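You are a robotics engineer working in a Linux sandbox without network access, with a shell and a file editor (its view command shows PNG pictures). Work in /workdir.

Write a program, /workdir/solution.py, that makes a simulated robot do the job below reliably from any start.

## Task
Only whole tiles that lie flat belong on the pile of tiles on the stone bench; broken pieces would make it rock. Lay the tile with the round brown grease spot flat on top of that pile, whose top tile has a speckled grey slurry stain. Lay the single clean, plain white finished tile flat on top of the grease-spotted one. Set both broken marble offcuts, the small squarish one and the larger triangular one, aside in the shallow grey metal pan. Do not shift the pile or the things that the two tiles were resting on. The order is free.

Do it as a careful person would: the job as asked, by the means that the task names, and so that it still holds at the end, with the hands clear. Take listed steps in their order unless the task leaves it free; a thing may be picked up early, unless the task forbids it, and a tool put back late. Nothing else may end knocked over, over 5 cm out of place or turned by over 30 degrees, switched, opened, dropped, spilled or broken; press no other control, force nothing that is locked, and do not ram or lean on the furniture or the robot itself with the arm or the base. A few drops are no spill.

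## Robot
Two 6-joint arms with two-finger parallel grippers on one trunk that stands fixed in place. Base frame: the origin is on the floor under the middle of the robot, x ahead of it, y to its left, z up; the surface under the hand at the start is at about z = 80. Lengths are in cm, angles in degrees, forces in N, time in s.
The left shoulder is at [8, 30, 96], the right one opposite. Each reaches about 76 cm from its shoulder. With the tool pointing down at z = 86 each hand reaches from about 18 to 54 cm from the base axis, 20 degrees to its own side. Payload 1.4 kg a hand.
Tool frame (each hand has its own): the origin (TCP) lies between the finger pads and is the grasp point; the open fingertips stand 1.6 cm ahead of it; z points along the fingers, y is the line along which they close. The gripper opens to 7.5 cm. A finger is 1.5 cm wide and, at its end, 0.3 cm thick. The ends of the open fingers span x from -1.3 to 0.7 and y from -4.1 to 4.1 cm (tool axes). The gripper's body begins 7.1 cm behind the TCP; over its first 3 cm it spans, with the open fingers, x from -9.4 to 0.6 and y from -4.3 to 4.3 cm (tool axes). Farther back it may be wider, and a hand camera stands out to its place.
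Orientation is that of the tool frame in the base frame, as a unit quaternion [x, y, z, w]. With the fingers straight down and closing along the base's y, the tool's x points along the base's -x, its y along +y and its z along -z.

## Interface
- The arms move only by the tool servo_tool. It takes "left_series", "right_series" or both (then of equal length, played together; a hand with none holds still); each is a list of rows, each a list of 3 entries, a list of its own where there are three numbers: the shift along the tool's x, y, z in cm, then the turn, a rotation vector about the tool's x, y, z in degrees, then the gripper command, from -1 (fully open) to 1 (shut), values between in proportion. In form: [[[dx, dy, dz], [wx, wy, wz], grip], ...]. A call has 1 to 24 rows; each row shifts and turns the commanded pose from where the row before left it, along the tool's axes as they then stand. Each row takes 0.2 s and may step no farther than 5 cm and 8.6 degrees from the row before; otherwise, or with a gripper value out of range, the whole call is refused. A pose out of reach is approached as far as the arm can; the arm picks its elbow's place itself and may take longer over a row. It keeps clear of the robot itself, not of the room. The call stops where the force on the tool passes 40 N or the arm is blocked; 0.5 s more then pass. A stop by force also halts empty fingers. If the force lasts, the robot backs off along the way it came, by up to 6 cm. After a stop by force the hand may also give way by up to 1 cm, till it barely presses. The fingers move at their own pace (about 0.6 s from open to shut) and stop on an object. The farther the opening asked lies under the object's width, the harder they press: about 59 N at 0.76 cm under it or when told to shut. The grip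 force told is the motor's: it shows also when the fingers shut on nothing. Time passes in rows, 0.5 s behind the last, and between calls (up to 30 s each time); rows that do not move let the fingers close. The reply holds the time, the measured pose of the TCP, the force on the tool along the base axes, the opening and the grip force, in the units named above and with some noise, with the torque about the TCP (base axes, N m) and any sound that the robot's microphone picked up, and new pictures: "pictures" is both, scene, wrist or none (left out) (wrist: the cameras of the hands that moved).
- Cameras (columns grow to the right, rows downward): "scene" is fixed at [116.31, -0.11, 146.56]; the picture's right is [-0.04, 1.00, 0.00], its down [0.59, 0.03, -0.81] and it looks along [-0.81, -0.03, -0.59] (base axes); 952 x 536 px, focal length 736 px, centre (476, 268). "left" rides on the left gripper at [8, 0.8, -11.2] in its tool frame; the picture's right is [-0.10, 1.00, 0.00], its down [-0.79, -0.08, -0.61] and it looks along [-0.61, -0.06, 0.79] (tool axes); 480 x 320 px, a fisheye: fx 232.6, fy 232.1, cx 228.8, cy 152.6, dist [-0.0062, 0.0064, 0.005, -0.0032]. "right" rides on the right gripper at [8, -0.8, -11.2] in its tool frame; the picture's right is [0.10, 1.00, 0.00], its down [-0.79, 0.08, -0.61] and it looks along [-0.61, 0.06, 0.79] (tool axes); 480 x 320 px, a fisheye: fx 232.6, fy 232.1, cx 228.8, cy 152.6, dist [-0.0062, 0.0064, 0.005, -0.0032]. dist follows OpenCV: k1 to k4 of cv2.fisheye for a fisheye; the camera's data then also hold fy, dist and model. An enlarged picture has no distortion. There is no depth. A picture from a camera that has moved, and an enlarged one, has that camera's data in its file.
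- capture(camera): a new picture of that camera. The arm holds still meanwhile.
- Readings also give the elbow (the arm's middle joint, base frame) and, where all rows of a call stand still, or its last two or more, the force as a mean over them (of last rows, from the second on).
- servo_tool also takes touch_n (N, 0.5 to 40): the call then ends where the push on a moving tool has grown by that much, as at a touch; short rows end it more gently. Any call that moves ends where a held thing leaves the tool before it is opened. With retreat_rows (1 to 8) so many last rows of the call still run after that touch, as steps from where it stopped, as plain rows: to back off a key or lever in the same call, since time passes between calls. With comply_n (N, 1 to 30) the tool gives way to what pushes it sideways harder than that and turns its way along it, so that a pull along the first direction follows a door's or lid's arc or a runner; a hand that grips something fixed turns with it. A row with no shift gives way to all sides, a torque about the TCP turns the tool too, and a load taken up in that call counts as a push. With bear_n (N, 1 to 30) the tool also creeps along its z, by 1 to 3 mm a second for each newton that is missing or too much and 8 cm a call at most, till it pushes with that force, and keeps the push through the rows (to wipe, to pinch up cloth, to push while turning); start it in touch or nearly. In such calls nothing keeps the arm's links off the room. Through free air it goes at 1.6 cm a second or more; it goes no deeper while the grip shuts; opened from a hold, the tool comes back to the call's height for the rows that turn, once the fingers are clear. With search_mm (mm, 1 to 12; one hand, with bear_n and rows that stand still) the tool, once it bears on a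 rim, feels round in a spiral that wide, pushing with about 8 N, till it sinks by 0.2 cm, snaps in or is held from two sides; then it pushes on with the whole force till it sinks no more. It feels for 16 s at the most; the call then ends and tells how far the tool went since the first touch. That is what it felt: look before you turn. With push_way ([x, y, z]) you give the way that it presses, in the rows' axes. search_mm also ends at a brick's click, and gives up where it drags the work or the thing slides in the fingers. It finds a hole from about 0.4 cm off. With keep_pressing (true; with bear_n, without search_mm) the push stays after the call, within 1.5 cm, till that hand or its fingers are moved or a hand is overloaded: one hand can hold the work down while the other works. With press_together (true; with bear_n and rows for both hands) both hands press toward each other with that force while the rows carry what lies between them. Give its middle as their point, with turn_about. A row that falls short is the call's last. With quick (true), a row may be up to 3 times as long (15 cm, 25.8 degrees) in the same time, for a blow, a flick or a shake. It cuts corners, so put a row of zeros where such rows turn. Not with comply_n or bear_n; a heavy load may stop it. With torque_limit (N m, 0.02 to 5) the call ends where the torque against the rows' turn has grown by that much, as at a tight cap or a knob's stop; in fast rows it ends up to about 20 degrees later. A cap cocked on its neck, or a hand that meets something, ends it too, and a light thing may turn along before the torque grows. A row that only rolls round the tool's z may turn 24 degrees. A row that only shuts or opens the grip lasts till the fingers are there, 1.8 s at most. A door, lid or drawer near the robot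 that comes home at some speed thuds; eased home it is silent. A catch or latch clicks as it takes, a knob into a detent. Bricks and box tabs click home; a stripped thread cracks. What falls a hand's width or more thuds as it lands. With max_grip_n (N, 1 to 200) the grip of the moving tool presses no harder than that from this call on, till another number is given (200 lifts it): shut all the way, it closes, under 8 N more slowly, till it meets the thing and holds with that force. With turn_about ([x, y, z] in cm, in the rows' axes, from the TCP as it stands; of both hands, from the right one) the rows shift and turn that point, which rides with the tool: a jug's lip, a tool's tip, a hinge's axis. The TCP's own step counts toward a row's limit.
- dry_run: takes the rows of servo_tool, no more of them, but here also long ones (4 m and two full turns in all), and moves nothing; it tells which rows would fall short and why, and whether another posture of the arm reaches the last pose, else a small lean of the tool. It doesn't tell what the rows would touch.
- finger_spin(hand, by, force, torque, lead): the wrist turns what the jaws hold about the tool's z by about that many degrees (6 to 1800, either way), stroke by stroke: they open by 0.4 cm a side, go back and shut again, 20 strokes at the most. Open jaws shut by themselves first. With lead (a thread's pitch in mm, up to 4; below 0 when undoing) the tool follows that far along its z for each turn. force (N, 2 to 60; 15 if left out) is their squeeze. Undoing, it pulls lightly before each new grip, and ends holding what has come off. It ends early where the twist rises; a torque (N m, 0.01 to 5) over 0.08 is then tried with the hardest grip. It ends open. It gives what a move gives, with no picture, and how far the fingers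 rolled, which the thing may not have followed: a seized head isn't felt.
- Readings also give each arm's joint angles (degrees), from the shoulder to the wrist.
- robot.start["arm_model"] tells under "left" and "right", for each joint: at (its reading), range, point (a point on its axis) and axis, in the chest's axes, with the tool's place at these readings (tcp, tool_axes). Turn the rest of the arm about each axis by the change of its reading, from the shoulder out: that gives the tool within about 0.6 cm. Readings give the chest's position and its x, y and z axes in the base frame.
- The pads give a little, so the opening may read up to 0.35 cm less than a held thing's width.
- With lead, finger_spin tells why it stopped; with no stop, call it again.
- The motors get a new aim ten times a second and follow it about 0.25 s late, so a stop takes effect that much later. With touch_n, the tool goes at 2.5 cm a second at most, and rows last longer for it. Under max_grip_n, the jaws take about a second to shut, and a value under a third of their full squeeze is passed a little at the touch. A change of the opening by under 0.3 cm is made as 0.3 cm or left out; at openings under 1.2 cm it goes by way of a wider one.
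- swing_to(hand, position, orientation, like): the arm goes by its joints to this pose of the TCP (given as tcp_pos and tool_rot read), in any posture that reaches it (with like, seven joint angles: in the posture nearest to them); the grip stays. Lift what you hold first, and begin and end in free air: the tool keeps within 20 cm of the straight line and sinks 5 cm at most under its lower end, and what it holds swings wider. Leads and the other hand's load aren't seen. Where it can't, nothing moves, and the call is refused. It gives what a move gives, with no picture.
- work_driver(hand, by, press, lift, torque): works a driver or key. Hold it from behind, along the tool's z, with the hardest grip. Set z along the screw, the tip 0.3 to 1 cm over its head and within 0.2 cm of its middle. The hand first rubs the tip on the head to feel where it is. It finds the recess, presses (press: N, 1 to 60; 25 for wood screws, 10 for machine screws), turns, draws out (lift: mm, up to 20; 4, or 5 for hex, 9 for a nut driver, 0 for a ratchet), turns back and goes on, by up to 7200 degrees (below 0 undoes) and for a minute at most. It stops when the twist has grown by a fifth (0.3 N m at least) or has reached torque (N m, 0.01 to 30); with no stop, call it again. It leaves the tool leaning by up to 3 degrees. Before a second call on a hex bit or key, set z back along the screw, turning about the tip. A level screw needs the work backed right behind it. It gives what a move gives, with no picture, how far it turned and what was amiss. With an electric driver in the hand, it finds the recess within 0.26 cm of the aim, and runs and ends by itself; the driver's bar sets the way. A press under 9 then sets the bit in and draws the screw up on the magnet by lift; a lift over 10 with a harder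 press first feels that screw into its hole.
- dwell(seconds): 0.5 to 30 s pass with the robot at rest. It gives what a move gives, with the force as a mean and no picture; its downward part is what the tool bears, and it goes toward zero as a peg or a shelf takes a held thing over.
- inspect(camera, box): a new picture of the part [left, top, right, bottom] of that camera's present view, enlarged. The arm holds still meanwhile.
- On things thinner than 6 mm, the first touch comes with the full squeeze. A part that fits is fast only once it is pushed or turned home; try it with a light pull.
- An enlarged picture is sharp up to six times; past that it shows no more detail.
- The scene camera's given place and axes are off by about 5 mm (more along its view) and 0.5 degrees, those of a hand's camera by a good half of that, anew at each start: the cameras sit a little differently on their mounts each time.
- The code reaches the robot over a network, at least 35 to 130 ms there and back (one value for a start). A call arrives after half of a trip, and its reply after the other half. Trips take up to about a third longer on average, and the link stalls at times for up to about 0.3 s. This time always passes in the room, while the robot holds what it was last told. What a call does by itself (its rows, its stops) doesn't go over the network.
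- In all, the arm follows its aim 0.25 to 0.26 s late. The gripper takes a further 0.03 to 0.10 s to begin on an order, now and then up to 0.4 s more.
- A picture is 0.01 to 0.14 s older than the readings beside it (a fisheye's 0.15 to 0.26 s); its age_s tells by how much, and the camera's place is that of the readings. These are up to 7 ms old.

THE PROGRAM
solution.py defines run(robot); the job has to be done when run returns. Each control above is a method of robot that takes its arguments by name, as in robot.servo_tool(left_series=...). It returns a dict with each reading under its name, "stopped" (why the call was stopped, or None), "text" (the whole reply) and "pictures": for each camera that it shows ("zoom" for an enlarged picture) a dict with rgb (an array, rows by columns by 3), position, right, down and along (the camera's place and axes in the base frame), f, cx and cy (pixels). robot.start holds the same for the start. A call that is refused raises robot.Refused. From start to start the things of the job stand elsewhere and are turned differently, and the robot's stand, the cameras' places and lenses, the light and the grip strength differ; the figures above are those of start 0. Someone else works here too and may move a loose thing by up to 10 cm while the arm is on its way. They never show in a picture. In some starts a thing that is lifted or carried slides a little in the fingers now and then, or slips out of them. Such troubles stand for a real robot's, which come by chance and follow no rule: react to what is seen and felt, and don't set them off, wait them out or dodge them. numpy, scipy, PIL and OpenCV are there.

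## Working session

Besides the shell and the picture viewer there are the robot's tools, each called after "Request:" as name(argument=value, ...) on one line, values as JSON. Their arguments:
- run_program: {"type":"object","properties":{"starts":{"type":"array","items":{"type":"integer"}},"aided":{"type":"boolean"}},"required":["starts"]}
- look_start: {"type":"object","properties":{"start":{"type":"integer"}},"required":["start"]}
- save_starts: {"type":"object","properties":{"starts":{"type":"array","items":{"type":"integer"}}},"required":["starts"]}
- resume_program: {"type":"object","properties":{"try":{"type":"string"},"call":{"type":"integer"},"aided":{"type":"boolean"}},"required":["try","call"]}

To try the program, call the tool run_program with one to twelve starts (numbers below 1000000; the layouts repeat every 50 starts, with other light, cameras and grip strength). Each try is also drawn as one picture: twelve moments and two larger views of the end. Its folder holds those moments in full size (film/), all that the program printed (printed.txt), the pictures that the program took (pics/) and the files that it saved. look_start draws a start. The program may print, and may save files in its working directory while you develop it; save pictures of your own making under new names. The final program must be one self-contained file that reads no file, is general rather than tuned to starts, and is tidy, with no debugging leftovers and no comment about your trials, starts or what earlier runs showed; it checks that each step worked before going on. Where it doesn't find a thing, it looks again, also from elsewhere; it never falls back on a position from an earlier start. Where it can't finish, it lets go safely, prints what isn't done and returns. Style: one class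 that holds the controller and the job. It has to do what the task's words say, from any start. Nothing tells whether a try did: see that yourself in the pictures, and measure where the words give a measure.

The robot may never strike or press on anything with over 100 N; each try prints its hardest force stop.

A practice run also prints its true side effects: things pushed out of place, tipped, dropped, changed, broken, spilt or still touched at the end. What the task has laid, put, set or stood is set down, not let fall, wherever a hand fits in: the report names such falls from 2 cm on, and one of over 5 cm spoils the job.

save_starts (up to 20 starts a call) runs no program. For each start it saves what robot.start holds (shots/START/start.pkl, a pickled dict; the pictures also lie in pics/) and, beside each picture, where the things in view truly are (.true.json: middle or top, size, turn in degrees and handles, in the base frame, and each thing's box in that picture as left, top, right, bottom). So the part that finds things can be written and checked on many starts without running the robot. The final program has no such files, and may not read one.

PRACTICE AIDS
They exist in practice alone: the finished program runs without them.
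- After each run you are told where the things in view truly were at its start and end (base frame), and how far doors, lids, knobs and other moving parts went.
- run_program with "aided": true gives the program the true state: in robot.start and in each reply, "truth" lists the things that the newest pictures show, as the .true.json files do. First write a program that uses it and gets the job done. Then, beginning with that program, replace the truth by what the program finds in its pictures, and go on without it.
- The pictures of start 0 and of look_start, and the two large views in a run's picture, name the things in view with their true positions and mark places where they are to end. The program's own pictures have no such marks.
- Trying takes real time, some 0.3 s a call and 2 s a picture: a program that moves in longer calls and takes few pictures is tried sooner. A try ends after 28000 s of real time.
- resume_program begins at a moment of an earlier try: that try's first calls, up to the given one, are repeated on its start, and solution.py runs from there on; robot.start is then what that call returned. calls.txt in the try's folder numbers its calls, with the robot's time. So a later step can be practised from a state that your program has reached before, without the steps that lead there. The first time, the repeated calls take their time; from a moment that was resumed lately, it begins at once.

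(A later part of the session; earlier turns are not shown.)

```bash
cd /workdir; cat src/30_find.py src/40_space.py
```

```text
    # -------------------------------------------------------------- finding things

    def from_above(self, view, kind, z, region, cell):
        """A channel redrawn as a map of the plane at height z, with rows along y: the map,
        the cells' places, and which cells the camera sees."""
        grid = np.stack(np.meshgrid(np.arange(*region[:2], cell), np.arange(*region[2:], cell)), -1)
        spots = pixels(view.picture, view.camera, at_height(grid, z)).astype(np.float32)
        flat = cv2.remap(view.channels[kind], spots[..., 0], spots[..., 1], cv2.INTER_LINEAR,
                         borderMode=cv2.BORDER_REPLICATE)
        coarse = at_height(grid[::3, ::3], z)
        shown = self.visible(view, coarse.reshape(-1, 3)).reshape(coarse.shape[:2])
        return flat, grid, shown.repeat(3, 0).repeat(3, 1)[:len(grid), :grid.shape[1]]

    def score_map(self, view, kind, outline, z, region, cell, yaws, unseen=0.15):
        """How well an outline at height z fits at each cell: the score, its yaw and the cell's
        place.  It scores by its weakest sides, so that a blotch or a corner does not pass."""
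        flat, grid, shown = self.from_above(view, kind, z, region, cell)
        flat = cv2.GaussianBlur(flat, (0, 0), 0.7)
        pad = int(norm(outline).max() / cell) + 3
        rows, columns = flat.shape

        def moved(image, step):
            matrix = np.float32([[1, 0, -step[0]], [0, 1, -step[1]]])
            return cv2.warpAffine(image, matrix, (columns, rows), borderMode=cv2.BORDER_REPLICATE)

        def along(padded, spots):
            corners = np.round(spots / cell).astype(int) + pad
            return sum(padded[j:j + rows, i:i + columns] for i, j in corners) / len(corners)

        cover = np.pad(shown.astype(np.float32), pad)
        best, best_yaw = np.zeros(flat.shape, np.float32), np.zeros(flat.shape)
        for yaw in yaws:
            corners = outline @ turn(yaw * UP)[:2, :2].T
            score = np.ones(flat.shape, np.float32)
            for start, end, normal in zip(corners, np.roll(corners, -1, 0), outward(corners)):
                if kind == "pan":
                    inner, outer = moved(flat, -1.2 / cell * normal), moved(flat, 1.2 / cell * normal)
                    contrast = np.tanh((inner + outer) / 2 - np.abs(inner - outer) / 4 - flat)
                else:
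                    inner, outer = moved(flat, -1.5 * normal), moved(flat, 1.5 * normal)
                    contrast = np.tanh(inner - outer) * np.clip(inner - 2.6, 0, 1)
                spots = start + np.linspace(0.12, 0.88, 14 if kind == "pan" else 8)[:, None] * (end - start)
                side = along(np.pad(contrast * shown, pad), spots) + unseen * (1 - along(cover, spots))
                score *= np.maximum(side, 0.01)
            best_yaw[score > best] = yaw
            best = np.maximum(best, score)
        return best ** (1 / len(outline)), best_yaw, at_height(grid, z)

    def search(self, views, *arguments, **options):
        """The best place for an outline in any of the views, as (score, pose)."""
        found = []
        for view in views:
            scores, yaws, places = self.score_map(view, *arguments, **options)
            index = np.unravel_index(scores.argmax(), scores.shape)
            found.append((scores[index], pose(places[index], turn(yaws[index] * UP))))
        return max(found, key=lambda fit: fit[0])

    def tile_faces(self, views, heights):
        """The three places on which the views agree best that a tile's top face lies there."""
        total, strongest, yaws = 0.0, 0.0, 0.0
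        for view in views:
            scores, yaw, places = map(np.array, zip(*(self.score_map(
                view, "marble", TILE, z, TILE_REGION, 0.4, range(0, 180, 6)) for z in heights)))
            total = total + gaussian_filter(maximum_filter(scores ** 2, (2, 7, 7)), (0.6, 2.5, 2.5), mode="nearest")
            yaws, strongest = np.where(scores > strongest, yaw, yaws), np.maximum(scores, strongest)
        found = []
        for _ in range(3):
            index = np.unravel_index(total.argmax(), total.shape)
            offsets = places - places[index]
            yaw = yaws.ravel()[(strongest * (norm(offsets) < 2.5)).argmax()]
            found.append(pose(places[index], turn(yaw * UP)))
            total[norm(offsets[..., :2]) < 11] = 0
        return found

    def stain(self, views, face):
        """How much darker in blue a face's middle is than its border, by the sharpest views."""
        grid = np.array(list(product(np.linspace(-6.3, 6.3, 43), np.linspace(-4.8, 4.8, 33))))
        points, total, weights = apply(face.pose, at_height(grid, 0)), 0.0, 1e-9
        for view in views:
            shown = self.visible(view, points, face)
            middle, border = shown[norm(grid) < 3], shown[norm(grid) > 5]
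            if middle.mean() > 0.8 and border.mean() > 0.3:
                spots = pixels(view.picture, view.camera, points)
                blue = sample(view.rgb[..., 2], spots)
                weight = np.linalg.eigvalsh(np.cov(spots.T))[0]
                total += weight * (1 - np.percentile(blue[norm(grid) < 3][middle], 10)
                                   / np.median(blue[norm(grid) > 5][border]))
                weights += weight
        return total / weights

    def rack_under(self, views, face):
        """How well a wooden rack under the face explains the views, and where it stands."""
        (x, y, top), cell = place(face.pose) - SLAB * UP, 0.4
        wood = other = 0
        for view, z in product(views, (top - 0.8, BENCH + 0.8)):
            flat, grid, shown = self.from_above(view, "rack", z, around(face.pose, 20), cell)
            wood, other = wood + (shown & (flat > 1)), other + (shown & (flat <= 1))
        evidence = np.clip((wood - 2.0 * other) / (wood + other + 1), -1, 1).astype(np.float32)
        found = []
        for yaw in heading(levelled(face.pose)) + np.array([0, -6, 6, -12, 12]):
            kernel = outside(RACK, (grid - [x, y])[22:-21, 22:-21] @ turn(yaw * UP)[:2, :2]) < 0
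            score = cv2.filter2D(evidence, -1, (kernel / kernel.sum()).astype(np.float32))
            score[norm(grid - [x, y]) > 9] = -1
            index = np.unravel_index(score.argmax(), score.shape)
            found.append((score[index], pose([*grid[index], top], turn(yaw * UP))))
        return max(found, key=lambda fit: fit[0])

    def fit_faces(self, views, need):
        """Add the three tile faces, and go through the views again with the readings of their
        time to place the faces exactly.  False, and all is undone, unless they are borne out."""
        present, before, shares = self.reply, (self.state, self.doubt), {}
        for number, where in enumerate(self.tile_faces(views, np.arange(BENCH + 1, BENCH + 19, 1.5))):
            self.add_thing(number, "marble", TILE, SLAB, where, [1.2, 1.2, 1.4, 0.05, 0.05, 4], TILE_MASS)
        for view, face in product(views, self.things.values()):
            self.reply = view.reply
            shares.setdefault(face.name, []).extend(self.observe(view, [face]).values())
        self.reply = present
        if all(seen and np.median(seen) > need for seen in shares.values()):
            return True
        self.things, (self.state, self.doubt) = {}, before
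        return False

    def name_tiles(self, views):
        """Tell the three faces apart by their stains and by what they lie on, and add the supports."""
        faces = list(self.things.values())
        stains = {face.name: self.stain(views, face) for face in faces}
        racks = {face.name: self.rack_under(views, face) for face in faces}
        clean, *stained = sorted(faces, key=lambda face: stains[face.name])
        pile, spotted = sorted(stained, key=lambda face: stains[face.name] + max(racks[face.name][0], 0) / 2)
        self.things = {}
        for face, name in ((spotted, TILES[0]), (clean, TILES[1])):
            (score, rack), top = racks[face.name], place(face.pose)[2] - SLAB
            if score > 0.1:
                self.add_thing(name + " support", "rack", RACK, top - BENCH, rack, [1.1, 1.1, 0.1, 0.05, 0.05, 4])
            else:
                self.add_thing(name + " support", "wheel", WHEEL, top - BENCH, shifted(face.pose, -SLAB * UP),
                               [0.9, 0.9, 0.05, 0.05, 0.05, 0.05])
            face.name, self.things[name] = name, face
        pile.name, pile.height, self.things["pile"] = "pile", place(pile.pose)[2] - BENCH, pile

    def find_pan(self, views):
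        """Search the views for the pan.  True if it was found."""
        score, where = self.search(views, "pan", PAN, BENCH + PAN_HEIGHT / 2, WITHIN_REACH, 0.25, range(0, 180, 3))
        if score > 0.55:
            self.add_thing("pan", "pan", PAN, PAN_HEIGHT, shifted(where, PAN_HEIGHT / 2 * UP), [0.4] * 6)
        return score > 0.55

    def confirm_pan(self, view):
        """Whether a close view, which may show only a part of the pan, bears its place out."""
        pan = self.things["pan"]
        score, where = self.search([view], "pan", PAN, BENCH + PAN_HEIGHT / 2, around(pan.pose, 13), 0.2,
                                   heading(pan.pose) + np.arange(-6, 7, 1.5), unseen=0.5)
        where = shifted(where, PAN_HEIGHT / 2 * UP)
        if score > 0.62 and norm(place(where) - place(pan.pose)) < 2:
            pan.pose = where
            return True
        return False

    def find_offcut(self, name, views):
        """Search the views for an offcut, if need be also upside down.  True if it was found."""
        self.things.pop(name, None)
        fits = []
        for outline in (OFFCUTS[name], OFFCUTS[name][::-1] * [-1, 1]):
            if not fits or fits[0][0] < 0.9:
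                score, where = self.search(views, "marble", outline, BENCH + SLAB, WITHIN_REACH, 0.2, range(0, 360, 6))
                fits.append((score - 0.04 * len(fits), where, outline))
        score, where, outline = max(fits, key=lambda fit: fit[0])
        if score > 0.8:
            self.add_thing(name, "offcut", outline, SLAB, where, [0.9, 0.9, 0.1, 0.05, 0.05, 5], OFFCUT_MASS)
        return score > 0.8

    def find_tile(self, name, views):
        """Search for a tile on its support, on the bench and on the pile.  True if it was found."""
        self.things.pop(name, None)
        for base in (self.things[name + " support"], None, self.things[self.top]):
            z, region = (place(base.pose)[2], around(base.pose, 18)) if base else (BENCH, TILE_REGION)
            score, where = self.search(views, "marble", TILE, z + SLAB, region, 0.4, range(0, 180, 4))
            if score > 0.75 and (base is None or outside(self.prism(base)[0], place(where)) < 0):
                self.add_thing(name, "marble", TILE, SLAB, where, [0.8, 0.8, 0.3, 1, 1, 4], TILE_MASS)
                return True
        return False

    def sweep(self, higher=0):
        """Views of the bench from several places of each empty hand, and then from the scene
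        camera with those hands out of the way."""
        empty = [hand for hand in HANDS if self.arms[hand].load is None]
        for hand, ((x, y, z), yaw, pitch) in product(empty, OUTLOOKS):
            outlook = hand_pose([x, y * SIDES[hand], BENCH + z + higher], yaw * SIDES[hand], pitch - 2.5 * higher)
            self.make_room_for(hand)
            if self.clearance(hand, outlook, OPEN) > 1:
                self.travel(hand, outlook)
                yield self.capture(hand)
        for hand in empty:
            self.rest(hand)
        yield self.capture("scene")

    def survey(self):
        """Find the pile, the two tiles and what they rest on, the pan and the offcuts."""
        self.things, views = {}, []
        for hand in HANDS:
            tool = self.tool(hand)
            self.reach(hand, shifted(tool, [-2, 0, BENCH + 20 - place(tool)[2]]), pace=3)
        for higher, need in ((0, 0.75), (6, FOUND)):
            views += self.sweep(higher)
            if self.fit_faces(views, need):
                break
        else:
            raise Setback("the pile and the two tiles were not all found")
        zooms = [(self.zoom_view(face), face) for face in self.things.values()]
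        self.name_tiles(views + [view for view, face in zooms if view and self.observe(view, [face])])
        self.find_pan(views[-7:])
        for name in OFFCUTS:
            self.find_offcut(name, views[-7:])
        self.watch([self.things[name + " support"] for name in TILES])

    def review(self):
        """Look everything over, and search for what is not where it was."""
        loose = {**dict.fromkeys(OFFCUTS, self.find_offcut), **dict.fromkeys(TILES, self.find_tile)}
        for name in loose.keys() & self.things.keys():
            self.loosen(self.things[name], [0.3, 0.3, 0, 0, 0, 2])
        for higher in (0, 6):
            views, votes = [], dict.fromkeys(loose, 0)
            for view in self.sweep(higher):
                views.append(view)
                for name, share in self.take_in(view).items():
                    votes[name] = votes.get(name, 0) + (1 if share >= FOUND else -0.6)
            found = [self.find_pan(views)]
            found += [votes[name] > 0 or name in self.stacked or find(name, views) for name, find in loose.items()]
            if all(found):
                break
        if self.stacked:
            top = self.things[self.stacked.pop()]
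            if self.is_flush(top, 1.5) and (votes[top.name] > 0 or top.name == TILES[0]):
                self.stacked.append(top.name)

    # -------------------------------------------------------------- free space

    def prism(self, thing):
        where = self.where(thing)
        top = place(where)[2]
        return apply(where, at_height(thing.outline, 0))[:, :2], top - thing.height, top

    @staticmethod
    def rim(slab):
        """Points along the lower edges of a tile or offcut, in its own axes."""
        sides = np.roll(slab.outline, 1, 0) - slab.outline
        return at_height(np.concatenate([slab.outline + share * sides for share in np.arange(6) / 6]), -SLAB)

    @staticmethod
    def finger_points(opening):
        points = []
        for z in [*np.arange(FINGER_TIP, -5, -0.65), FINGER_Z[0]]:
            spread = np.linspace(FINGER_EDGE, np.interp(z, FINGER_Z, FINGER_X), 3 + int(FINGER_TIP - z))
            depth = opening / 2 + np.array([0, np.interp(z, FINGER_Z, FINGER_THICK)])
            points += [[x, side * y, z] for x, y, side in product(spread, depth, (-1, 1))]
        return np.array(points)

    def arm_balls(self, hand, tools, opening):
        """The arm as balls (centres, radii); the fingers come first, as bare points."""
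        fingers = self.finger_points(opening)
        rail = list(product(np.linspace(-8.4, -0.4, 5), np.linspace(-3.2, 3.2, 5), [-8.0]))
        barrel = [[-4.4, 0, z] for z in (-11, -14, -17, -20)]
        stalk = [[x, 0, -11.4] for x in (0, 2, 4, 6)] + [place(self.arms[hand].mount)]
        local = np.concatenate([fingers, rail, barrel, [[-8.2, 0, -10]], stalk])
        radii = [0.0] * len(fingers) + [1.3] * len(rail) + [3.3] * 4 + [2.0] + [0.8] * 4 + [1.9]
        joints = self.joints_for(hand, tools)
        _, points, _ = self.forward(hand, np.where(np.isnan(joints), self.arms[hand].at, joints))
        shares = np.linspace(0, 0.8, 5)[:, None]
        links = [points[..., i:i + 1, :] * (1 - shares) + points[..., i + 1:i + 2, :] * shares for i in (1, 2)]
        centres = np.concatenate([apply(tools, local), links[0][..., 2:, :], links[1], points[..., 3:5, :]], -2)
        return centres, np.array(radii + [4.5] * 8 + [4.0] * 2)

    def solids(self, skip):
        """Prisms for the robot's trunk and for the things that stand on the bench."""
        found = [TRUNK] if "pile" in self.things else [TRUNK, UNSURVEYED]
        for thing in self.things.values():
            if thing.holder is not None or thing.name in skip:
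                continue
            outline, bottom, top = self.prism(thing)
            middle = outline.mean(0)
            if thing.kind == "pan":
                outer, inner = (middle + scale * (outline - middle) for scale in (1.03, 0.92))
                found += [(np.array([outer[i - 1], outer[i], inner[i], inner[i - 1]]), bottom, top)
                          for i in range(4)]
            else:
                found.append((outline, bottom, top))
            if thing.kind == "rack":
                found.append((middle + 1.08 * (outline - middle), bottom, bottom + 2))
        return found

    def clearance(self, hand, tools, opening, skip=(), load=None):
        """How far the arm and its load stay from everything but the things to skip, with the
        hand at these poses and the other one, if empty, at rest.  The fingers are allowed
        closer than the rest of the arm."""
        centres, radii = self.arm_balls(hand, tools, opening)
        bulky = radii > 0
        if load is not None:
            rim = self.rim(load)
            centres = np.concatenate([centres, apply(tools @ load.pose, rim)], -2)
            radii, bulky = np.pad(radii, (0, len(rim))), np.pad(bulky, (0, len(rim)))
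        gaps = centres[..., 2] - BENCH + 1.5 * ~bulky
        for solid in self.solids(skip):
            gaps = np.minimum(gaps, distance(solid, centres))
        other = HANDS[1 - HANDS.index(hand)]
        balls, sizes = self.arm_balls(other, self.tool(other) if self.arms[other].load else self.rest_pose(other), OPEN)
        apart = norm(centres[..., bulky, None, :] - balls[sizes > 1.5]) - sizes[sizes > 1.5] - 6
        gaps[..., bulky] = np.minimum(gaps[..., bulky], apart.min(-1))
        return (gaps - radii - 0.4 * bulky).min(-1)
```

```bash
cd /workdir; cat src/50_move.py src/60_tiles.py
```

```text
    # -------------------------------------------------------------- moving

    def call(self, control, **arguments):
        self.reply = {**self.reply, **getattr(self.robot, control)(**arguments)}
        return self.reply

    def steer(self, hand, aims, **options):
        """Send the steps from each aim to the next.  False if the hand was stopped on the way."""
        sizes = norm(step_between(aims[:-1], aims[1:]).reshape(-1, 2, 3))
        aims = np.concatenate([aims[:1], *map(self.between, aims, aims[1:], (sizes / ROW).max(1).astype(int) + 1)])
        steps = step_between(aims[:-1], aims[1:]).reshape(-1, 2, 3) @ axes(aims[:-1])
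        grip = float(np.clip(1 - 2 * self.arms[hand].opening / OPEN, -1, 1))
        rows = [[*step.tolist(), grip] for step in steps]
        for first in range(0, len(rows), 24):
            if self.call("servo_tool", **{hand + "_series": rows[first:first + 24]}, **options)["stopped"]:
                return False
        return True

    def send(self, hand, path, **options):
        """Lead the hand from its present reading through these.  Each joint's aim runs ahead by
        as much as friction holds it back, so it changes sides where the joint turns round."""
        arm, path = self.arms[hand], np.concatenate([self.reading(hand)[None], path])
        leads = [arm.lead]
        for change in np.nan_to_num(np.diff(self.joints_for(hand, path), axis=0)):
            leads.append(np.clip(leads[-1] + 5 * change, -FRICTION, FRICTION))
        arm.lead = leads[-1]
        return self.steer(hand, self.to_command(hand, path, np.array(leads)), **options)

    def bear(self, hand, share):
        """Take up a share of the load's weight, or hand it over, without moving."""
        before = self.to_command(hand, self.reading(hand))
        self.arms[hand].borne = share
        after = self.to_command(hand, self.reading(hand))
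        return self.steer(hand, np.concatenate([before[None], self.between(before, after, 5)]))

    def grip(self, hand, opening, steps=1):
        """Open or shut the fingers on the spot."""
        for value in np.linspace(self.width(hand), opening, steps + 1)[1:]:
            self.arms[hand].opening = value
            self.send(hand, np.array([self.reading(hand)] * 2))

    @staticmethod
    def between(start, end, count):
        return nudged(start, np.linspace(0, 1, count + 1)[1:, None] * step_between(start, end))

    def line(self, hand, goal, pace=2.0, settle=0, **options):
        """Move straight to a true pose, so many cm a row, and then work off the joints' lag."""
        goal = self.to_reading(hand, goal, 3)
        for attempt in range(settle + 1):
            step = step_between(self.reading(hand), goal)
            if attempt and norm(step[:3]) < 0.12 and norm(step[3:]) < 0.5:
                break
            count = int(max(norm(step[:3]), norm(step[3:]) / 2.5) / min(pace, 3.0)) + 1
            if not self.send(hand, self.between(self.reading(hand), goal, count), **options):
                return False
        return True

    def reach(self, hand, goal, pace=2.0, settle=0):
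        if not self.line(hand, goal, pace, settle):
            raise Setback(f"the {hand} hand was stopped: {self.reply['stopped']}")

    def creep(self, hand, goal, pace, settle):
        """Move straight in short legs, each of which makes up for what the last one missed."""
        here = self.tool(hand)
        for leg in self.between(here, goal, int(norm(place(goal) - place(here)) / 1.6) + 1)[:-1]:
            self.reach(hand, leg, pace)
        self.reach(hand, goal, pace, settle)

    def route(self, hand, goal, room):
        """Joint angles along the shortest way to a pose that keeps well clear of everything."""
        arm, here = self.arms[hand], self.tool(hand)
        opening = max(self.width(hand), arm.opening)

        def joints(tool):
            return self.joints_for(hand, self.to_reading(hand, tool, 3))

        def eased(tool):
            options = [shifted(tool, rise * UP - back * tool[:3, 2])
                       for rise, back in ((6, 0), (12, 0), (0, 6), (8, 6), (16, 6))]
            return [[]] + [[joints(option)] for option in options if self.leeway(hand, option) > 0]

        start, end = self.joints_for(hand, self.reading(hand)), joints(goal)
        if np.isnan(start).any():
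            start = np.array(self.reply[hand + "_joint angles"])[JOINTS]
        middles = [[], [joints(self.rest_pose(hand))], [(start + end) / 2 - [0, 20, 10, -20, 0, 0]]]
        ways = [np.array([start, *first, *middle, *last, end])
                for first, middle, last in product(eased(here), middles, eased(goal))]
        ways.sort(key=lambda way: norm(np.diff(way, axis=0)).sum())
        need = np.minimum(self.clearance(hand, np.array([here, goal]), opening, load=arm.load) - 0.2, room)
        best, best_spare = None, -1.0
        for way in ways:
            way = np.concatenate([np.linspace(a, b, int(np.abs(b - a).max() / 4) + 2)
                                  for a, b in zip(way, way[1:])])
            if np.isnan(way).any() or (way[1:] < arm.limits[:, 0] - 3).any() or (way[1:] > arm.limits[:, 1] + 3).any():
                continue
            tools = self.to_true(hand, self.forward(hand, way)[0])
            wanted = np.minimum(room, (need + 0.15 * norm(place(tools)[:, None] - place(tools)[[0, -1]])).min(1))
            spare = (self.clearance(hand, tools, opening, load=arm.load) - wanted).min()
            if spare > best_spare:
                best, best_spare = way, spare
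            if spare >= 0:
                break
        if best is None:
            raise Setback(f"the {hand} hand finds no clear way")
        return best

    def travel(self, hand, goal, room=3.0, pace=3.2):
        """Bring the hand to a true pose through free air, by its joints."""
        way = self.route(hand, goal, room)
        fine = np.concatenate([np.linspace(a, b, 8, endpoint=False) for a, b in zip(way, way[1:])] + [way[-1:]])
        tools = self.forward(hand, fine)[0]
        steps = step_between(tools[:-1], tools[1:])
        rows = np.cumsum(np.maximum(norm(steps[:, :3]), norm(steps[:, 3:]) / 2.2)) / pace
        marks = np.linspace(0, rows[-1], int(rows[-1]) + 2)[1:]
        path = tools[1:][np.minimum(np.searchsorted(rows, marks), len(rows) - 1)]
        if not self.send(hand, path):
            raise Setback(f"the {hand} hand was stopped: {self.reply['stopped']}")
        self.reach(hand, goal)

    def rest_pose(self, hand):
        return hand_pose([30, 44 * SIDES[hand], BENCH + 22], 30 * SIDES[hand], 75)

    def rest(self, hand):
        if norm(place(self.tool(hand)) - place(self.rest_pose(hand))) > 4:
            self.travel(hand, self.rest_pose(hand))

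    def make_room_for(self, hand):
        other = HANDS[1 - HANDS.index(hand)]
        if self.arms[other].load is None:
            self.rest(other)

    # -------------------------------------------------------------- looking

    def capture(self, source):
        return self.view(source, self.call("capture", camera=source)["pictures"][source])

    def zoom_view(self, thing, margin=20):
        """An enlarged picture of the part of the scene camera's view that holds a thing."""
        spots = pixels(self.scene, self.camera("scene"), apply(self.where(thing), at_height(1.25 * thing.outline, 0)))
        size = np.array(self.scene["rgb"].shape[1::-1])
        low, high = np.maximum(spots.min(0) - margin, 0), np.minimum(spots.max(0) + margin, size)
        if (high - low < 1.5 * margin).any():
            return None
        box = [int(edge) for edge in (*low, *high)]
        return self.view("scene", self.call("inspect", camera="scene", box=box)["pictures"]["zoom"])

    def look(self, hand):
        """Update the things, and the arm, from the hand's camera."""
        return self.take_in(self.capture(hand))

    def watch(self, things):
        """Update each of the things from an enlarged scene picture."""
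        shares = {}
        for thing in things:
            view = self.zoom_view(thing)
            shares.update(self.observe(view, [thing]) if view else {})
        return shares

    def sight(self, hand, thing, close=False):
        """Make sure with the hand's camera that a thing is where it was, or find it close to
        there.  From close by, the fingers and their shadow may hide much of it."""
        view = self.capture(hand)
        if self.take_in(view).get(thing.name, close) < (0.3 if close else FOUND):
            self.loosen(thing, [1, 1, 0.05, 0, 0, 5])
            if close or self.observe(view, [thing], need=0.7).get(thing.name, 0) < 0.7:
                raise Setback(f"the {thing.name} is not where it was")

    def approach(self, thing, planner):
        """Bring a hand to where it sees a thing closely, until the plan made from there holds."""
        hand = None
        for _ in range(4):
            plan = planner(thing)
            step = step_between(self.tool(plan.hand), plan.path[0])
            if plan.hand == hand and norm(step[:3]) < 3 and norm(step[3:]) < 15:
                self.arms[hand].opening = plan.opening
                return plan
            hand = plan.hand
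            self.make_room_for(hand)
            self.arms[hand].opening = plan.opening
            self.travel(hand, plan.path[0])
            self.sight(hand, thing)
        return plan

    # -------------------------------------------------------------- holding

    def take_hold(self, hand, thing, where, deviations):
        thing.origin, thing.holder, thing.pose = thing.pose, hand, np.linalg.inv(self.tool(hand)) @ where
        self.arms[hand].load, self.arms[hand].borne = thing, 0.0
        self.set_doubt(thing, deviations)

    def let_go(self, thing, z):
        """Note that a thing now lies flat with its top at height z."""
        where = self.where(thing)
        self.arms[thing.holder].load, thing.holder = None, None
        thing.pose = pose([*place(where)[:2], z], turn(heading(where) * UP))
        self.set_doubt(thing, [0.7, 0.7, 0.1, 0.05, 0.05, 4])

    def check_hold(self, thing):
        """Make sure that a thing is still between the fingers, shut them again if they have
        gone slack, and see where it has slid to."""
        for _ in range(4):
            if self.reply[thing.holder + "_grip_force"] < 25:
                self.grip(thing.holder, 0.0)
        self.loosen(thing, [0.7, 0.05, 0.7, 3, 5, 3] if thing.name in TILES else [0.4, 0.1, 0.4, 2, 5, 2])
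        if thing.name in TILES and self.watch([thing]).get(thing.name, 1) < FOUND:
            self.loosen(thing, [1.5, 0.1, 1.5, 6, 15, 6])
            self.watch([thing])
        self.look(thing.holder)
        if self.width(thing.holder) < 0.4:
            raise Setback(f"the {thing.name} slipped out of the fingers")

    # -------------------------------------------------------------- the tiles

    @staticmethod
    def finger_face():
        z, x = np.meshgrid(np.arange(FINGER_TIP, -6.7, -0.3), np.arange(FINGER_EDGE, -9.5, -0.285))
        return np.c_[x.ravel(), 0 * x.ravel(), z.ravel()][(x >= np.interp(z, FINGER_Z, FINGER_X)).ravel()]

    def overhang(self, grips):
        """How far a tile must overhang the pile for the lower finger to stay clear of it."""
        points = apply(grips, self.finger_face())
        return np.where(np.abs(points[..., 1]) < 6.6, points[..., 0], -9).max(-1) + 7.5 + 0.7

    def pinches(self, tile, support):
        """Ways to pinch a tile by its faces clear of its support: the tool's pose in the tile's
        axes, the overhang that the lower finger needs on the pile, and a cost."""
        frame, face = levelled(tile.pose), self.finger_face()
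        beneath = apply(np.linalg.inv(frame) @ support.pose, at_height(support.outline, 0))[:, :2]
        spots = np.array(list(product(np.arange(-8, -4, 0.2), np.arange(-6.6, 6.7, 0.2), [-SLAB / 2])))
        found = []
        for roll, yaw in product((-90, 90), range(-60, 61, 10)):
            grips = hand_pose(spots, yaw, 0, roll)
            points = apply(grips, face)[..., :2]
            under = outside(TILE, points) < 0
            count = under.sum(1)
            middle = (points * under[..., None]).sum(1) / np.maximum(count, 1)[:, None]
            spread = (points - middle[:, None]) * under[..., None]
            spread = np.swapaxes(spread, 1, 2) @ spread / np.maximum(count, 1)[:, None, None]
            sag = norm(np.linalg.solve(spread + 1e-3 * np.eye(2), middle[..., None])[..., 0])
            gap, overhang = outside(beneath, points).min(1), self.overhang(grips)
            cost = sag + 40 * np.maximum(0.9 - gap, 0) + 8 * np.maximum(overhang - 3.5, 0)
            usable = (count > 25) & (gap > 0.5) & (overhang < 5.2) & ~(under & (face[:, 2] < -4)).any(1)
            found += [Record(grip=grips[i], overhang=overhang[i], cost=cost[i], pivot=min(7.5, beneath[:, 0].max()))
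                      for i in np.flatnonzero(usable)[np.argsort(cost[usable])][:40:4]]
        return found

    def laid_pose(self, overhang, tip=0):
        """Where the tile is to be when it is let go over the pile."""
        return tipped(levelled(self.things[self.top].pose) @ pose([-overhang, 0, SLAB]), 7.5, tip)

    @staticmethod
    def pinch_path(grip):
        """The poses from which a hand looks at a tile and slides on to it."""
        ahead = unit(grip[:3, 2] * [1, 1, 0])
        before = nudged(grip, np.r_[-4.5 * ahead, 4 * np.cross(UP, ahead)])
        return np.array([shifted(before, 8 * UP), before, grip])

    @staticmethod
    def carry_path(start, end):
        height = max(place(start)[2], place(end)[2]) + 3.5
        return np.array([start, *(shifted(tool, (height - place(tool)[2]) * UP) for tool in (start, end)), end])

    def along(self, corners):
        return np.concatenate([corners[:1], *(self.between(a, b, 6) for a, b in zip(corners, corners[1:]))])

    def tip_costs(self, hand, paths, tiles):
        """The cost of each tilt of a tile, by how near to their stops it brings the joints."""
        spare = np.minimum(self.leeway(hand, paths[..., 1, :, :]), self.leeway(hand, paths[..., 2, :, :], tiles) + 2)
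        return (2.5 * TIPS + self.stretch(hand, paths[..., 2, :, :])
                + 3 * np.maximum(6 - spare, 0) + 1000 * (spare < 1.5))

    def plan_tile(self, tile):
        """The cheapest pinch with which one arm can take the tile to the pile.  Where the wrist
        cannot hold the tool level, the tile is tipped as it is taken or laid."""
        frame, plans = levelled(tile.pose), []
        options = self.pinches(tile, self.things[tile.name + " support"])
        takes = np.array([[tipped(frame, option.pivot, tip) for tip in TIPS] for option in options])
        lays = np.array([[self.laid_pose(option.overhang, tip) for tip in TIPS] for option in options])
        paths = [np.array([[self.pinch_path(where @ option.grip) for where in row]
                           for option, row in zip(options, wheres)]) for wheres in (takes, lays)]
        for hand in HANDS if options else ():
            costs = [self.tip_costs(hand, *ends) for ends in zip(paths, (takes, lays))]
            for option, take, lay, take_cost, lay_cost in zip(options, *paths, *costs):
                for tip, path, cost in zip(TIPS, take, take_cost):
                    detour = norm(step_between(self.tool(hand), path[0])[3:]) > 15
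                    plans.append(Record(hand=hand, grip=option.grip, pivot=option.pivot, tip=tip, path=path,
                                        lay=lay[lay_cost.argmin()], opening=min(OPEN, 3.2 + 0.45 * tip),
                                        cost=option.cost + cost + lay_cost.min() + 6 * detour))
        for plan in sorted(plans, key=lambda plan: plan.cost)[:200]:
            load = Record(outline=TILE, pose=np.linalg.inv(plan.grip))
            carry = self.along(self.carry_path(plan.path[2], plan.lay[2]))
            stages = [(self.along(plan.path), plan.opening, None), (carry, SLAB, None),
                      (carry[4:-4], SLAB, load), (self.along(plan.lay[1:]), 4.0, None)]
            if plan.cost < 1000 and all(
                    self.leeway(plan.hand, path).min() > 0
                    and self.clearance(plan.hand, path, opening, [tile.name], held).min() > 0.4
                    for path, opening, held in stages):
                return plan
        raise Setback(f"no way to pinch the {tile.name}")

    def take_tile(self, tile):
        plan = self.approach(tile, self.plan_tile)
        hand = plan.hand
        for stage, move, pace in ((1, self.reach, 2.0), (2, self.creep, 0.8)):
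            path = self.pinch_path(tipped(levelled(tile.pose), plan.pivot, plan.tip) @ plan.grip)
            move(hand, path[stage], pace, settle=2)
            self.sight(hand, tile, close=True)
        self.grip(hand, 0.0, steps=6)
        if not 0.5 < self.width(hand) < 1.4:
            raise Setback(f"the fingers did not close on the {tile.name}")
        self.take_hold(hand, tile, tipped(levelled(tile.pose), plan.pivot, plan.tip), [0.1, 0.2, 0.1, 1, 1, 1])
        self.bear(hand, 1.0)

    def plan_laying(self, tile):
        """Where to let the tile go, as it now sits in the fingers, and by how much it is tipped."""
        grip = np.linalg.inv(tile.pose)
        wheres = np.array([self.laid_pose(self.overhang(grip), tip) for tip in TIPS])
        best = self.tip_costs(tile.holder, np.array([self.pinch_path(where @ grip) for where in wheres]), wheres).argmin()
        return wheres[best] @ grip, TIPS[best]

    def lay_tile(self, tile):
        hand = tile.holder
        self.reach(hand, self.carry_path(self.tool(hand), self.plan_laying(tile)[0])[1], pace=1.2, settle=1)
        self.check_hold(tile)
        goal = self.plan_laying(tile)[0]
        self.reach(hand, shifted(goal, max(3.5, place(self.tool(hand))[2] - place(goal)[2]) * UP), pace=1.2, settle=1)
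        for height in (1.3, 0.0):
            self.check_hold(tile)
            goal, tip = self.plan_laying(tile)
            self.reach(hand, shifted(goal, height * UP), pace=0.8, settle=3)
        self.release_tile(tile, place(self.laid_pose(0))[2], tip)

    def release_tile(self, tile, z, tip):
        hand, here = tile.holder, self.tool(tile.holder)
        self.bear(hand, 0.0)
        self.let_go(tile, z)
        for opening in np.geomspace(1.6, min(OPEN, 4.5 + 0.5 * tip), 4):
            self.grip(hand, opening)
            self.reach(hand, here)
        self.creep(hand, self.pinch_path(here)[1], pace=1.2, settle=1)
        self.reach(hand, self.pinch_path(here)[0], pace=1.2)

    def misfit(self, tile):
        """A tile's pose in the axes of the place where it would lie flush on the pile."""
        return np.linalg.inv(self.laid_pose(0)) @ levelled(tile.pose)

    def on_pile(self, tile):
        return tile.holder is None and (np.abs(place(self.misfit(tile))) < [7.0, 5.5, 0.7]).all()

    def is_flush(self, tile, tolerance=0.9):
        misfit = self.misfit(tile)
        return (self.on_pile(tile) and norm(place(misfit)[:2]) < tolerance
                and abs(heading(misfit)) < 4.5 * tolerance)

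    def push_path(self, tile, normal, pitch):
        """The poses by which a hand pushes one side of a tile into line with the sloping edges
        of both open fingers: from where it looks, from where it starts, and where it ends."""
        edge = pose([*(normal * TILE[0]), 0], turn(np.degrees(np.arctan2(-normal[1], -normal[0])) * UP))
        grip = hand_pose([0, 0, 0], 0, pitch) @ pose([-np.interp(0.7, FINGER_Z, FINGER_X), 0, -0.7])
        start = levelled(tile.pose) @ edge @ pose([-RUN_UP, 0, 0])
        end = self.laid_pose(0) @ edge @ pose([-0.35, 0, 0])
        end = end @ pose([0, place(np.linalg.inv(end) @ start)[1], 0])
        return np.array([shifted(start, 5 * UP), start, end]) @ grip

    def plan_push(self, tile):
        """A hand and its way for pushing the side of the tile that juts out most."""
        normals, plans = outward(TILE), []
        juts = (apply(self.misfit(tile), at_height(TILE, 0))[:, :2] @ normals.T).max(0) - (TILE * normals).sum(1)
        normal = normals[juts.argmax()]
        for hand, pitch in product(HANDS, (52, 48, 56, 60, 44, 66)):
            path = self.push_path(tile, normal, pitch)
            spare = self.leeway(hand, self.along(path)).min()
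            if spare > 0 and self.clearance(hand, self.along(path)[:7], OPEN).min() > 0.5:
                near = norm(place(self.tool(hand)) - place(path[0])) < 15
                cost = abs(pitch - 52) - min(spare, 12) + self.stretch(hand, path[2]) - 3 * near
                plans.append(Record(hand=hand, normal=normal, pitch=pitch, path=path, opening=OPEN, cost=cost))
        if not plans:
            raise Setback(f"no way to push the {tile.name} into line")
        return min(plans, key=lambda plan: plan.cost)

    def push_tile(self, tile):
        plan = self.approach(tile, self.plan_push)
        self.reach(plan.hand, plan.path[1], settle=2)
        self.look(plan.hand)
        above, start, end = self.push_path(tile, plan.normal, plan.pitch)
        self.creep(plan.hand, end, pace=0.5, settle=1)
        for tool in (start, above):
            self.reach(plan.hand, tool)
        push = place(end) - place(start)
        tile.pose = pose(place(tile.pose) + push * max(0, 1 - RUN_UP / norm(push)), axes(self.laid_pose(0)))
        self.set_doubt(tile, [0.7, 0.7, 0.1, 0.05, 0.05, 3])

    def stack_tile(self, tile):
        if tile.holder is None and not self.on_pile(tile):
            self.take_tile(tile)
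        if tile.holder:
            self.lay_tile(tile)
        for _ in range(4):
            if self.watch([tile]).get(tile.name, 0) < FOUND or not self.on_pile(tile):
                raise Setback(f"the {tile.name} is not on the pile")
            if self.is_flush(tile):
                self.stacked.append(tile.name)
                return
            self.push_tile(tile)
        raise Setback(f"the {tile.name} is not in line with the pile")
```

```bash
cd /workdir; cat src/70_offcuts.py src/80_job.py; cat t29.py t30.py lg.sh sm.sh off.py grid.py
```

```text
    # -------------------------------------------------------------- the offcuts

    @staticmethod
    def clasps(offcut):
        """Ways to take an offcut by its edges, with the fingertips just clear of the bench:
        the tool's pose in the offcut's axes, the offcut's width between shut jaws and its
        span as they start to shut, and a cost."""
        normals, found = outward(offcut.outline), []
        for corner, normal in zip(offcut.outline, normals):
            depths = (corner - offcut.outline) @ normal
            if depths.max() > OPEN - 2:
                continue
            parallel = (normals @ normal).min() < -0.94
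            through = np.zeros(2) if parallel else offcut.outline[depths.argmax()]
            middle = through + ((corner - through) @ normal - depths.max() / 2) * normal
            across = np.degrees(np.arctan2(normal[1], normal[0]))
            for side, skew, pitch in product((-90, 90), range(-44, 45, 11) if parallel else (-8, 0, 8),
                                             (90, 80, 70, 60, 53, 46, 42, 100, 112, 124)):
                grip = hand_pose([*middle, 0], across + side + skew, pitch) @ pose([0.1, 0, -1.1])
                tips = apply(grip, np.array([[x, 0, FINGER_TIP] for x in (FINGER_EDGE, FINGER_X[-1])]))
                span = 2 * np.abs((offcut.outline - middle) @ grip[:2, 1]).max()
                found.append(Record(grip=shifted(grip, (0.15 - SLAB - tips[:, 2].min()) * UP),
                                    width=depths.max(), span=span,
                                    cost=0.15 * abs(pitch - 85) + 0.6 * abs(skew)))
        return found

    @staticmethod
    def descent(tools):
        """The poses by which a hand comes down to one near the bench: from where it looks,
        from where it carries, and lower."""
        path = [shifted(tools, height * UP) for height in (4.0, 2.0, 0.0)]
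        return np.stack([path[0] @ pose([0, 0, -5.5]), *path], -3)

    def room_in_pan(self, points, offcut):
        """How far points lie inside the pan's walls and away from the other offcut."""
        room = -outside(self.prism(self.things["pan"])[0], points) - PAN_WALL
        for name in (OFFCUTS.keys() & self.things.keys()) - {offcut.name}:
            room = np.minimum(room, outside(self.prism(self.things[name])[0], points))
        return room

    def in_pan(self, offcut):
        corners = self.prism(offcut)[0]
        return offcut.holder is None and outside(self.prism(self.things["pan"])[0], corners).max() < 0.5

    def plan_stowing(self, hand, offcut, grip, width):
        """The best pose of a hand for setting an offcut down in the pan, with its cost."""
        source, opening = self.where(offcut), width + 1.4
        spots = np.array(list(product(np.arange(-6, 6.1, 0.75), np.arange(-3.75, 3.8, 0.75), [0])))
        spots = apply(self.things["pan"].pose, spots) + (PAN_FLOOR + SLAB + 0.1 - PAN_HEIGHT) * UP
        turns = np.arange(-180, 180, 12)[:, None]
        wheres = pose(spots, turn((heading(source) + turns[..., None]) * UP))
        fingers = apply(grip, self.finger_points(opening))
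        shape = np.concatenate([self.rim(offcut), fingers[fingers[:, 2] < PAN_HEIGHT - SLAB]])
        room = self.room_in_pan(apply(wheres, shape), offcut).min(-1)
        costs = 12 * np.maximum(2.2 - room, 0) + 0.03 * np.abs(turns) + 0.6 * norm(spots - place(source))
        tools, costs = wheres[room > 0.7] @ grip, costs[room > 0.7]
        spare = self.leeway(hand, self.descent(tools)[:, 1::2]).min(-1) if len(tools) else costs
        costs = costs + 1.5 * np.maximum(10 - spare, 0) + self.stretch(hand, tools)
        order = np.flatnonzero(spare > 2)[np.argsort(costs[spare > 2])][:400]
        for first in range(0, len(order), 40):
            chosen = order[first:first + 40]
            gaps = self.clearance(hand, self.descent(tools[chosen])[:, 1:], opening, [offcut.name]).min(-1)
            if gaps.max() > 0.6:
                best = chosen[np.argmin(costs[chosen] + 12 * np.maximum(1.5 - gaps, 0) + 1000 * (gaps <= 0.6))]
                return Record(tool=tools[best], cost=costs[best])
        return None

    def plan_offcut(self, offcut):
        """The cheapest clasp with which one arm can take the offcut to the pan."""
        options, plans = self.clasps(offcut), []
        paths = self.descent(offcut.pose @ np.array([option.grip for option in options]))
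        for hand in HANDS:
            detours = norm(step_between(self.tool(hand), paths[:, 0])[:, 3:]) > 15
            spares = self.leeway(hand, paths).min(-1)
            for i, play in product(np.flatnonzero(spares > 2), (2.6, 1.6)):
                opening = min(OPEN, options[i].span + play)
                gap = self.clearance(hand, paths[i], opening, [offcut.name]).min()
                cost = (options[i].cost + 1.5 * max(10 - spares[i], 0) + 12 * max(1.5 - gap, 0)
                        + 5 * (2.6 - play) + 5 * detours[i] + self.stretch(hand, paths[i, -1]))
                if gap > (0.35 if self.setbacks[offcut.name] else 0.7):
                    plans.append(Record(hand=hand, grip=options[i].grip, width=options[i].width, span=options[i].span,
                                        opening=opening, path=paths[i], cost=cost))
        complete = []
        for plan in sorted(plans, key=lambda plan: plan.cost)[:80]:
            stowing = self.plan_stowing(plan.hand, offcut, plan.grip, plan.width)
            if stowing:
                plan.cost += stowing.cost
                complete.append(plan)
            if len(complete) == 6:
                break
        if not complete:
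            raise Setback(f"no way to take the {offcut.name} to the pan")
        return min(complete, key=lambda plan: plan.cost)

    def take_offcut(self, offcut):
        plan = self.approach(offcut, self.plan_offcut)
        hand = plan.hand
        for stage, pace in ((1, 2.0), (2, 1.0), (3, 0.7)):
            self.reach(hand, self.descent(offcut.pose @ plan.grip)[stage], pace, settle=stage)
            self.sight(hand, offcut, close=True)
        self.reach(hand, offcut.pose @ plan.grip, pace=0.5, settle=1)
        self.grip(hand, 0.0, steps=4)
        if not plan.width - 1.0 < self.width(hand) < plan.span + 0.8:
            raise Setback(f"the fingers did not close on the {offcut.name}")
        self.take_hold(hand, offcut, offcut.pose, [0.2, 0.4, 0.2, 1, 1, 4])
        self.arms[hand].borne = 1.0

    def stowing_pose(self, offcut):
        hand = offcut.holder
        stowing = self.plan_stowing(hand, offcut, np.linalg.inv(offcut.pose), self.width(hand))
        if stowing is None:
            raise Setback(f"no way to set the {offcut.name} down in the pan")
        return stowing.tool

    def set_offcut_down(self, offcut, tool):
        hand, path = offcut.holder, self.descent(tool)
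        self.travel(hand, path[1], room=1.2, pace=2.0)
        self.reach(hand, path[2], pace=1.0, settle=1)
        self.reach(hand, path[3], pace=0.7, settle=2)
        self.let_go(offcut, place(tool @ offcut.pose)[2] - 0.1)
        self.grip(hand, min(OPEN, self.width(hand) + 1.4), steps=2)
        for tool in path[1::-1]:
            self.reach(hand, tool, pace=1.2, settle=1)
        return hand

    def stow_offcut(self, offcut):
        if offcut.holder is None:
            self.take_offcut(offcut)
        hand = offcut.holder
        self.reach(hand, shifted(self.tool(hand), (BENCH + SLAB + 4.0 - place(self.where(offcut))[2]) * UP), 1.0, 1)
        self.check_hold(offcut)
        self.travel(hand, self.descent(self.stowing_pose(offcut))[1], room=1.2, pace=2.0)
        self.check_hold(offcut)
        if not (self.confirm_pan(self.capture(hand)) or self.find_pan([*self.sweep()])):
            raise Setback("the pan is not where it was")
        self.make_room_for(hand)
        self.set_offcut_down(offcut, self.stowing_pose(offcut))
        self.sight(hand, offcut)
        if not self.in_pan(offcut):
            raise Setback(f"the {offcut.name} is not in the pan")

    # -------------------------------------------------------------- the job

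    def is_done(self, name):
        if name in TILES:
            return name in self.stacked
        return {name, "pan"} <= self.things.keys() and self.in_pan(self.things[name])

    def left_to_do(self):
        return [name for name in (*OFFCUTS, *TILES) if not self.is_done(name)]

    def held(self):
        return [arm.load for arm in self.arms.values() if arm.load]

    def next_thing(self):
        """What is in a hand, or else what has given the least trouble and may be done now."""
        if self.held():
            return self.held()[0].name
        ready = [name for name in self.left_to_do() if name != TILES[1] or self.is_done(TILES[0])]
        return min(ready, key=lambda name: self.setbacks[name])

    def bring(self, name):
        """Bring one thing to its place."""
        if not {name, "pan" if name in OFFCUTS else "pile"} <= self.things.keys():
            raise Setback(f"the {name} or its place was not found")
        (self.stow_offcut if name in OFFCUTS else self.stack_tile)(self.things[name])

    def back_off(self, hand):
        """Open an empty hand that is close to something and draw it back along its fingers."""
        tool = self.tool(hand)
        if self.clearance(hand, tool, OPEN) < 2:
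            self.grip(hand, min(OPEN, self.width(hand) + 2))
            self.line(hand, shifted(tool, 6 * unit(0.2 * UP - tool[:3, 2])), pace=1.0)

    def put_back(self, thing):
        """Set a thing down where it was taken from."""
        if thing.name in OFFCUTS:
            self.set_offcut_down(thing, thing.origin @ np.linalg.inv(thing.pose))
            return
        hand = thing.holder
        for tool in self.carry_path(self.tool(hand), levelled(thing.origin) @ np.linalg.inv(thing.pose))[1:]:
            self.line(hand, tool, pace=1.0, settle=2)
        self.release_tile(thing, place(thing.origin)[2], 0)

    def free_hands(self, keep=False):
        """Note what has slipped out, put back what is still held (unless it is to be kept),
        and take the empty hands clear."""
        self.call("dwell", seconds=0.5)
        for thing in self.held():
            if self.width(thing.holder) < 0.4:
                self.let_go(thing, place(thing.origin)[2])
            elif not keep:
                self.put_back(thing)
        for hand in HANDS:
            if self.arms[hand].load is None:
                self.back_off(hand)

    def recover(self, name):
        """After a setback: go on once more with what is held, or else look everything over."""
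        self.setbacks[name] += 1
        self.free_hands(keep=self.setbacks[name] % 2)
        if not self.held():
            self.review()

    def attempt(self, step, *arguments):
        """Run a step.  False after a setback."""
        try:
            step(*arguments)
        except (Setback, self.robot.Refused) as setback:
            print("Setback:", setback)
            return False
        return True

    def work(self):
        """Bring each thing to its place, until a last look finds them all there."""
        if self.attempt(self.survey) or self.attempt(self.survey):
            for _ in range(ATTEMPTS):
                name = self.next_thing()
                if not self.attempt(self.bring, name):
                    self.attempt(self.recover, name)
                elif not self.left_to_do():
                    self.attempt(self.review)
                if not self.left_to_do():
                    break
        self.attempt(self.free_hands)
        for hand in HANDS:
            self.attempt(self.rest, hand)
        print("Not done: " + ", ".join(self.left_to_do()) if self.left_to_do() else "Done.")


def run(robot):
    TileJob(robot).work()
# replay of the survey on logged pictures
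from t27 import *
from devjob import Dev,named
class R(Dev):
    draw=False
    def reach(s,*a,**k): pass
    def sweep(s,higher=0):
        for c,a,rep,n,d in [e for e in s.L if e[0]=='capture'][:6]:
            s.reply=rep;yield s.view(a['camera'],rep['pictures'][a['camera']])
        c,a,rep,n,d=[e for e in s.L if e[0]=='capture' and e[1]['camera']=='scene'][0] if s.new else (0,0,s.robot.start,0,0)
        s.reply=rep;yield s.view('scene',rep['pictures']['scene'])
    def zoom_view(s,t,margin=20):
        Z=[e for e in s.L if e[0]=='inspect'][:5];p=pixels(s.scene,s.camera('scene'),place(t.pose)[None])[0]
        c,a,rep,n,d=min(Z,key=lambda e:norm(np.reshape(e[1]['box'],(2,2)).mean(0)-p));s.reply=rep
        return s.view('scene',rep['pictures']['zoom'])
    def observe(s,v,things,**k):
        sh=TileJob.observe(s,v,things,**k);s.out+=v.source[0]+','.join('%d'%(9.99*x) for x in sh.values())+' ';return sh
    def search(s,v,*a,**k):
        r=super().search(v,*a,**k);s.out+='[%.2f]'%r[0];return r
    find_pan=TileJob.find_pan;find_offcut=TileJob.find_offcut
if __name__=='__main__':
  seen=set()
  for r,s in runs(int(sys.argv[1])):
    if s in seen: continue
    seen.add(s);st,log=logged(r,s);j=R(Record(start=st));j.L=log;j.T=truth(s%50);j.out='';j.new=r>12
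    j.survey();print('%2d'%s,j.out);print('    ',' '.join('%s%s'%(t.name[:2] if t.kind in('marble','offcut') else t.kind[:2],j.err(t).split(' tilt')[0].replace('  ',' ')) for t in j.things.values()),flush=True)
from t29 import *
import os
seen=set()
for r,s in runs(int(sys.argv[1])):
    if s in seen: continue
    seen.add(s);st,log=logged(r,s);T=truth(s%50);F=None;out=''
    for seed in range(4):
        j=R(Record(start=st));j.L=log;j.T=T;j.out='';j.new=r>12;j.random=np.random.default_rng(seed)
        V=list(j.sweep())
        fn=f'/tmp/faces_{r}_{s}.pkl'
        if not os.path.exists(fn): pickle.dump(j.tile_faces(V,np.arange(BENCH+1,BENCH+19,1.5)),open(fn,'wb'))
        F=pickle.load(open(fn,'rb'));j.tile_faces=lambda *a:F
        S={}
        def ob(v,things,**k):
            sh=TileJob.observe(j,v,things,**k)
            for n,x in sh.items(): S.setdefault(n,[]).append(x)
            return sh
        j.observe=ob;j.fit_faces(V,.5)
        E=np.array([place(t.pose)-min((np.array(T[k]['centre'])+[0,0,.5] for k in('pile',*TILES)),key=lambda c:norm(c-place(t.pose))) for t in j.things.values()])
        out+=' | '+' '.join('%2.0f'%min(99,100*np.median(S[n])) for n in range(3))+' e%.1f r%.1f'%(norm(E.mean(0)),norm(E-E.mean(0)).max())
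    print('%2d'%s,out,flush=True)
#!/bin/bash
# lg.sh run start [from-pattern]: condensed dev log
cut -c1-${W:-170} /workdir/runs/$1_start$2/dev.txt | awk -v pat="${3:-.}" '$0~pat{p=1} p' | awk '/^## review/{r=1} /^## (take|bri|lay|push|rel|set|put)/{r=0} !r||/^##|FIND|Setb|STOP|Error|File/'
#!/bin/bash
# sm.sh run: one-line digests of the dev logs
for d in /workdir/runs/$1_start*; do echo "${d##*_}: $(grep -c Setback $d/dev.txt) setbacks; $(grep "^ grip.* 0.0 -> " $d/dev.txt | awk '{printf "%s ", $7}') $(tail -2 $d/dev.txt | tr '\n' ' ')"; done
from main import *
import pickle,json,time,sys
np.set_printoptions(precision=int(__import__("os").environ.get("PR",2)),suppress=True,linewidth=170)
def start(s): return pickle.load(open(f'/workdir/shots/{s}/start.pkl','rb'))
def truth(s):
    d={}
    for t in json.load(open(f'/workdir/shots/{s}/pics/000_scene.true.json'))['things']:
        n={'slurry-stained tile':'pile','settling pan':'pan','drying rack':'rack','spare polishing wheel':'wheel'}.get(t['name'],t['name'])
        if n=='marble offcut': n='small offcut' if t['size'][0]<5 else 'triangular offcut'
        d[n]=t
    return d
def job(s): return TileJob(Record(start=start(s)))
def overlay(j,view,things,k=2):
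    im=cv2.resize(view.picture['rgb'][:,:,::-1],None,fx=k,fy=k,interpolation=cv2.INTER_CUBIC);cam=j.camera(view.source)
    for t in things:
        rows=j.edge_points(view,t)
        for u in pixels(view.picture,cam,apply(j.where(t),rows[:,0])): cv2.circle(im,tuple(((u+.5)*k*16-8).astype(int)),16,(0,0,255),-1,cv2.LINE_AA,4)
    return im
def inject(j,T,dev=None):
    g=lambda n:pose(T[n]['centre'][:2]+[T[n]['foot_top_z'][1]],turn(T[n]['yaw']*UP))
    r=pose(rotation=turn(-90*UP));d=dev or [.02,.02,.02,.02,.02,.05]
    for n in('pile','grease-spotted tile','finished tile'):
        j.add_thing(n,'marble',TILE,11. if n=='pile' else 1.,levelled(g(n)@r),d,.49)
    j.add_thing('rack','rack',RACK,7.,g('rack')@r,d);j.add_thing('wheel','wheel',WHEEL,12.5,g('wheel'),d)
    j.add_thing('pan','pan',PAN,2.2,g('pan')@r,d)
def parked(j):
    for h in HANDS:
        p=j.rest_pose(h);j.reply={**j.reply,h+'_tcp_pos':place(p),h+'_tool_rot':Rotation.from_matrix(axes(p)).as_quat()}
def logged(run,s): return pickle.load(open(f'/workdir/runs/{run:03d}_start{s}/log.pkl','rb'))
S8=[2,5,7,8,9,10,12,14,19,25,28,39]
import cv2,sys,numpy as np
def grid(files,out,cols=2,w=760):
    ims=[cv2.imread(f) if isinstance(f,str) else f for f in files];h=max(int(i.shape[0]*w/i.shape[1]) for i in ims);o=[]
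    for i in ims:
        k=cv2.resize(i,(w,int(i.shape[0]*w/i.shape[1])),interpolation=cv2.INTER_AREA if i.shape[1]>w else cv2.INTER_CUBIC);o.append(np.pad(k,((0,h-len(k)),(0,0),(0,0))))
    while len(o)%cols: o.append(0*o[0])
    cv2.imwrite(out,np.vstack([np.hstack(o[i:i+cols]) for i in range(0,len(o),cols)]))
if __name__=='__main__': grid(sys.argv[3:],'/workdir/v/a.png',int(sys.argv[1]),int(sys.argv[2]))
```

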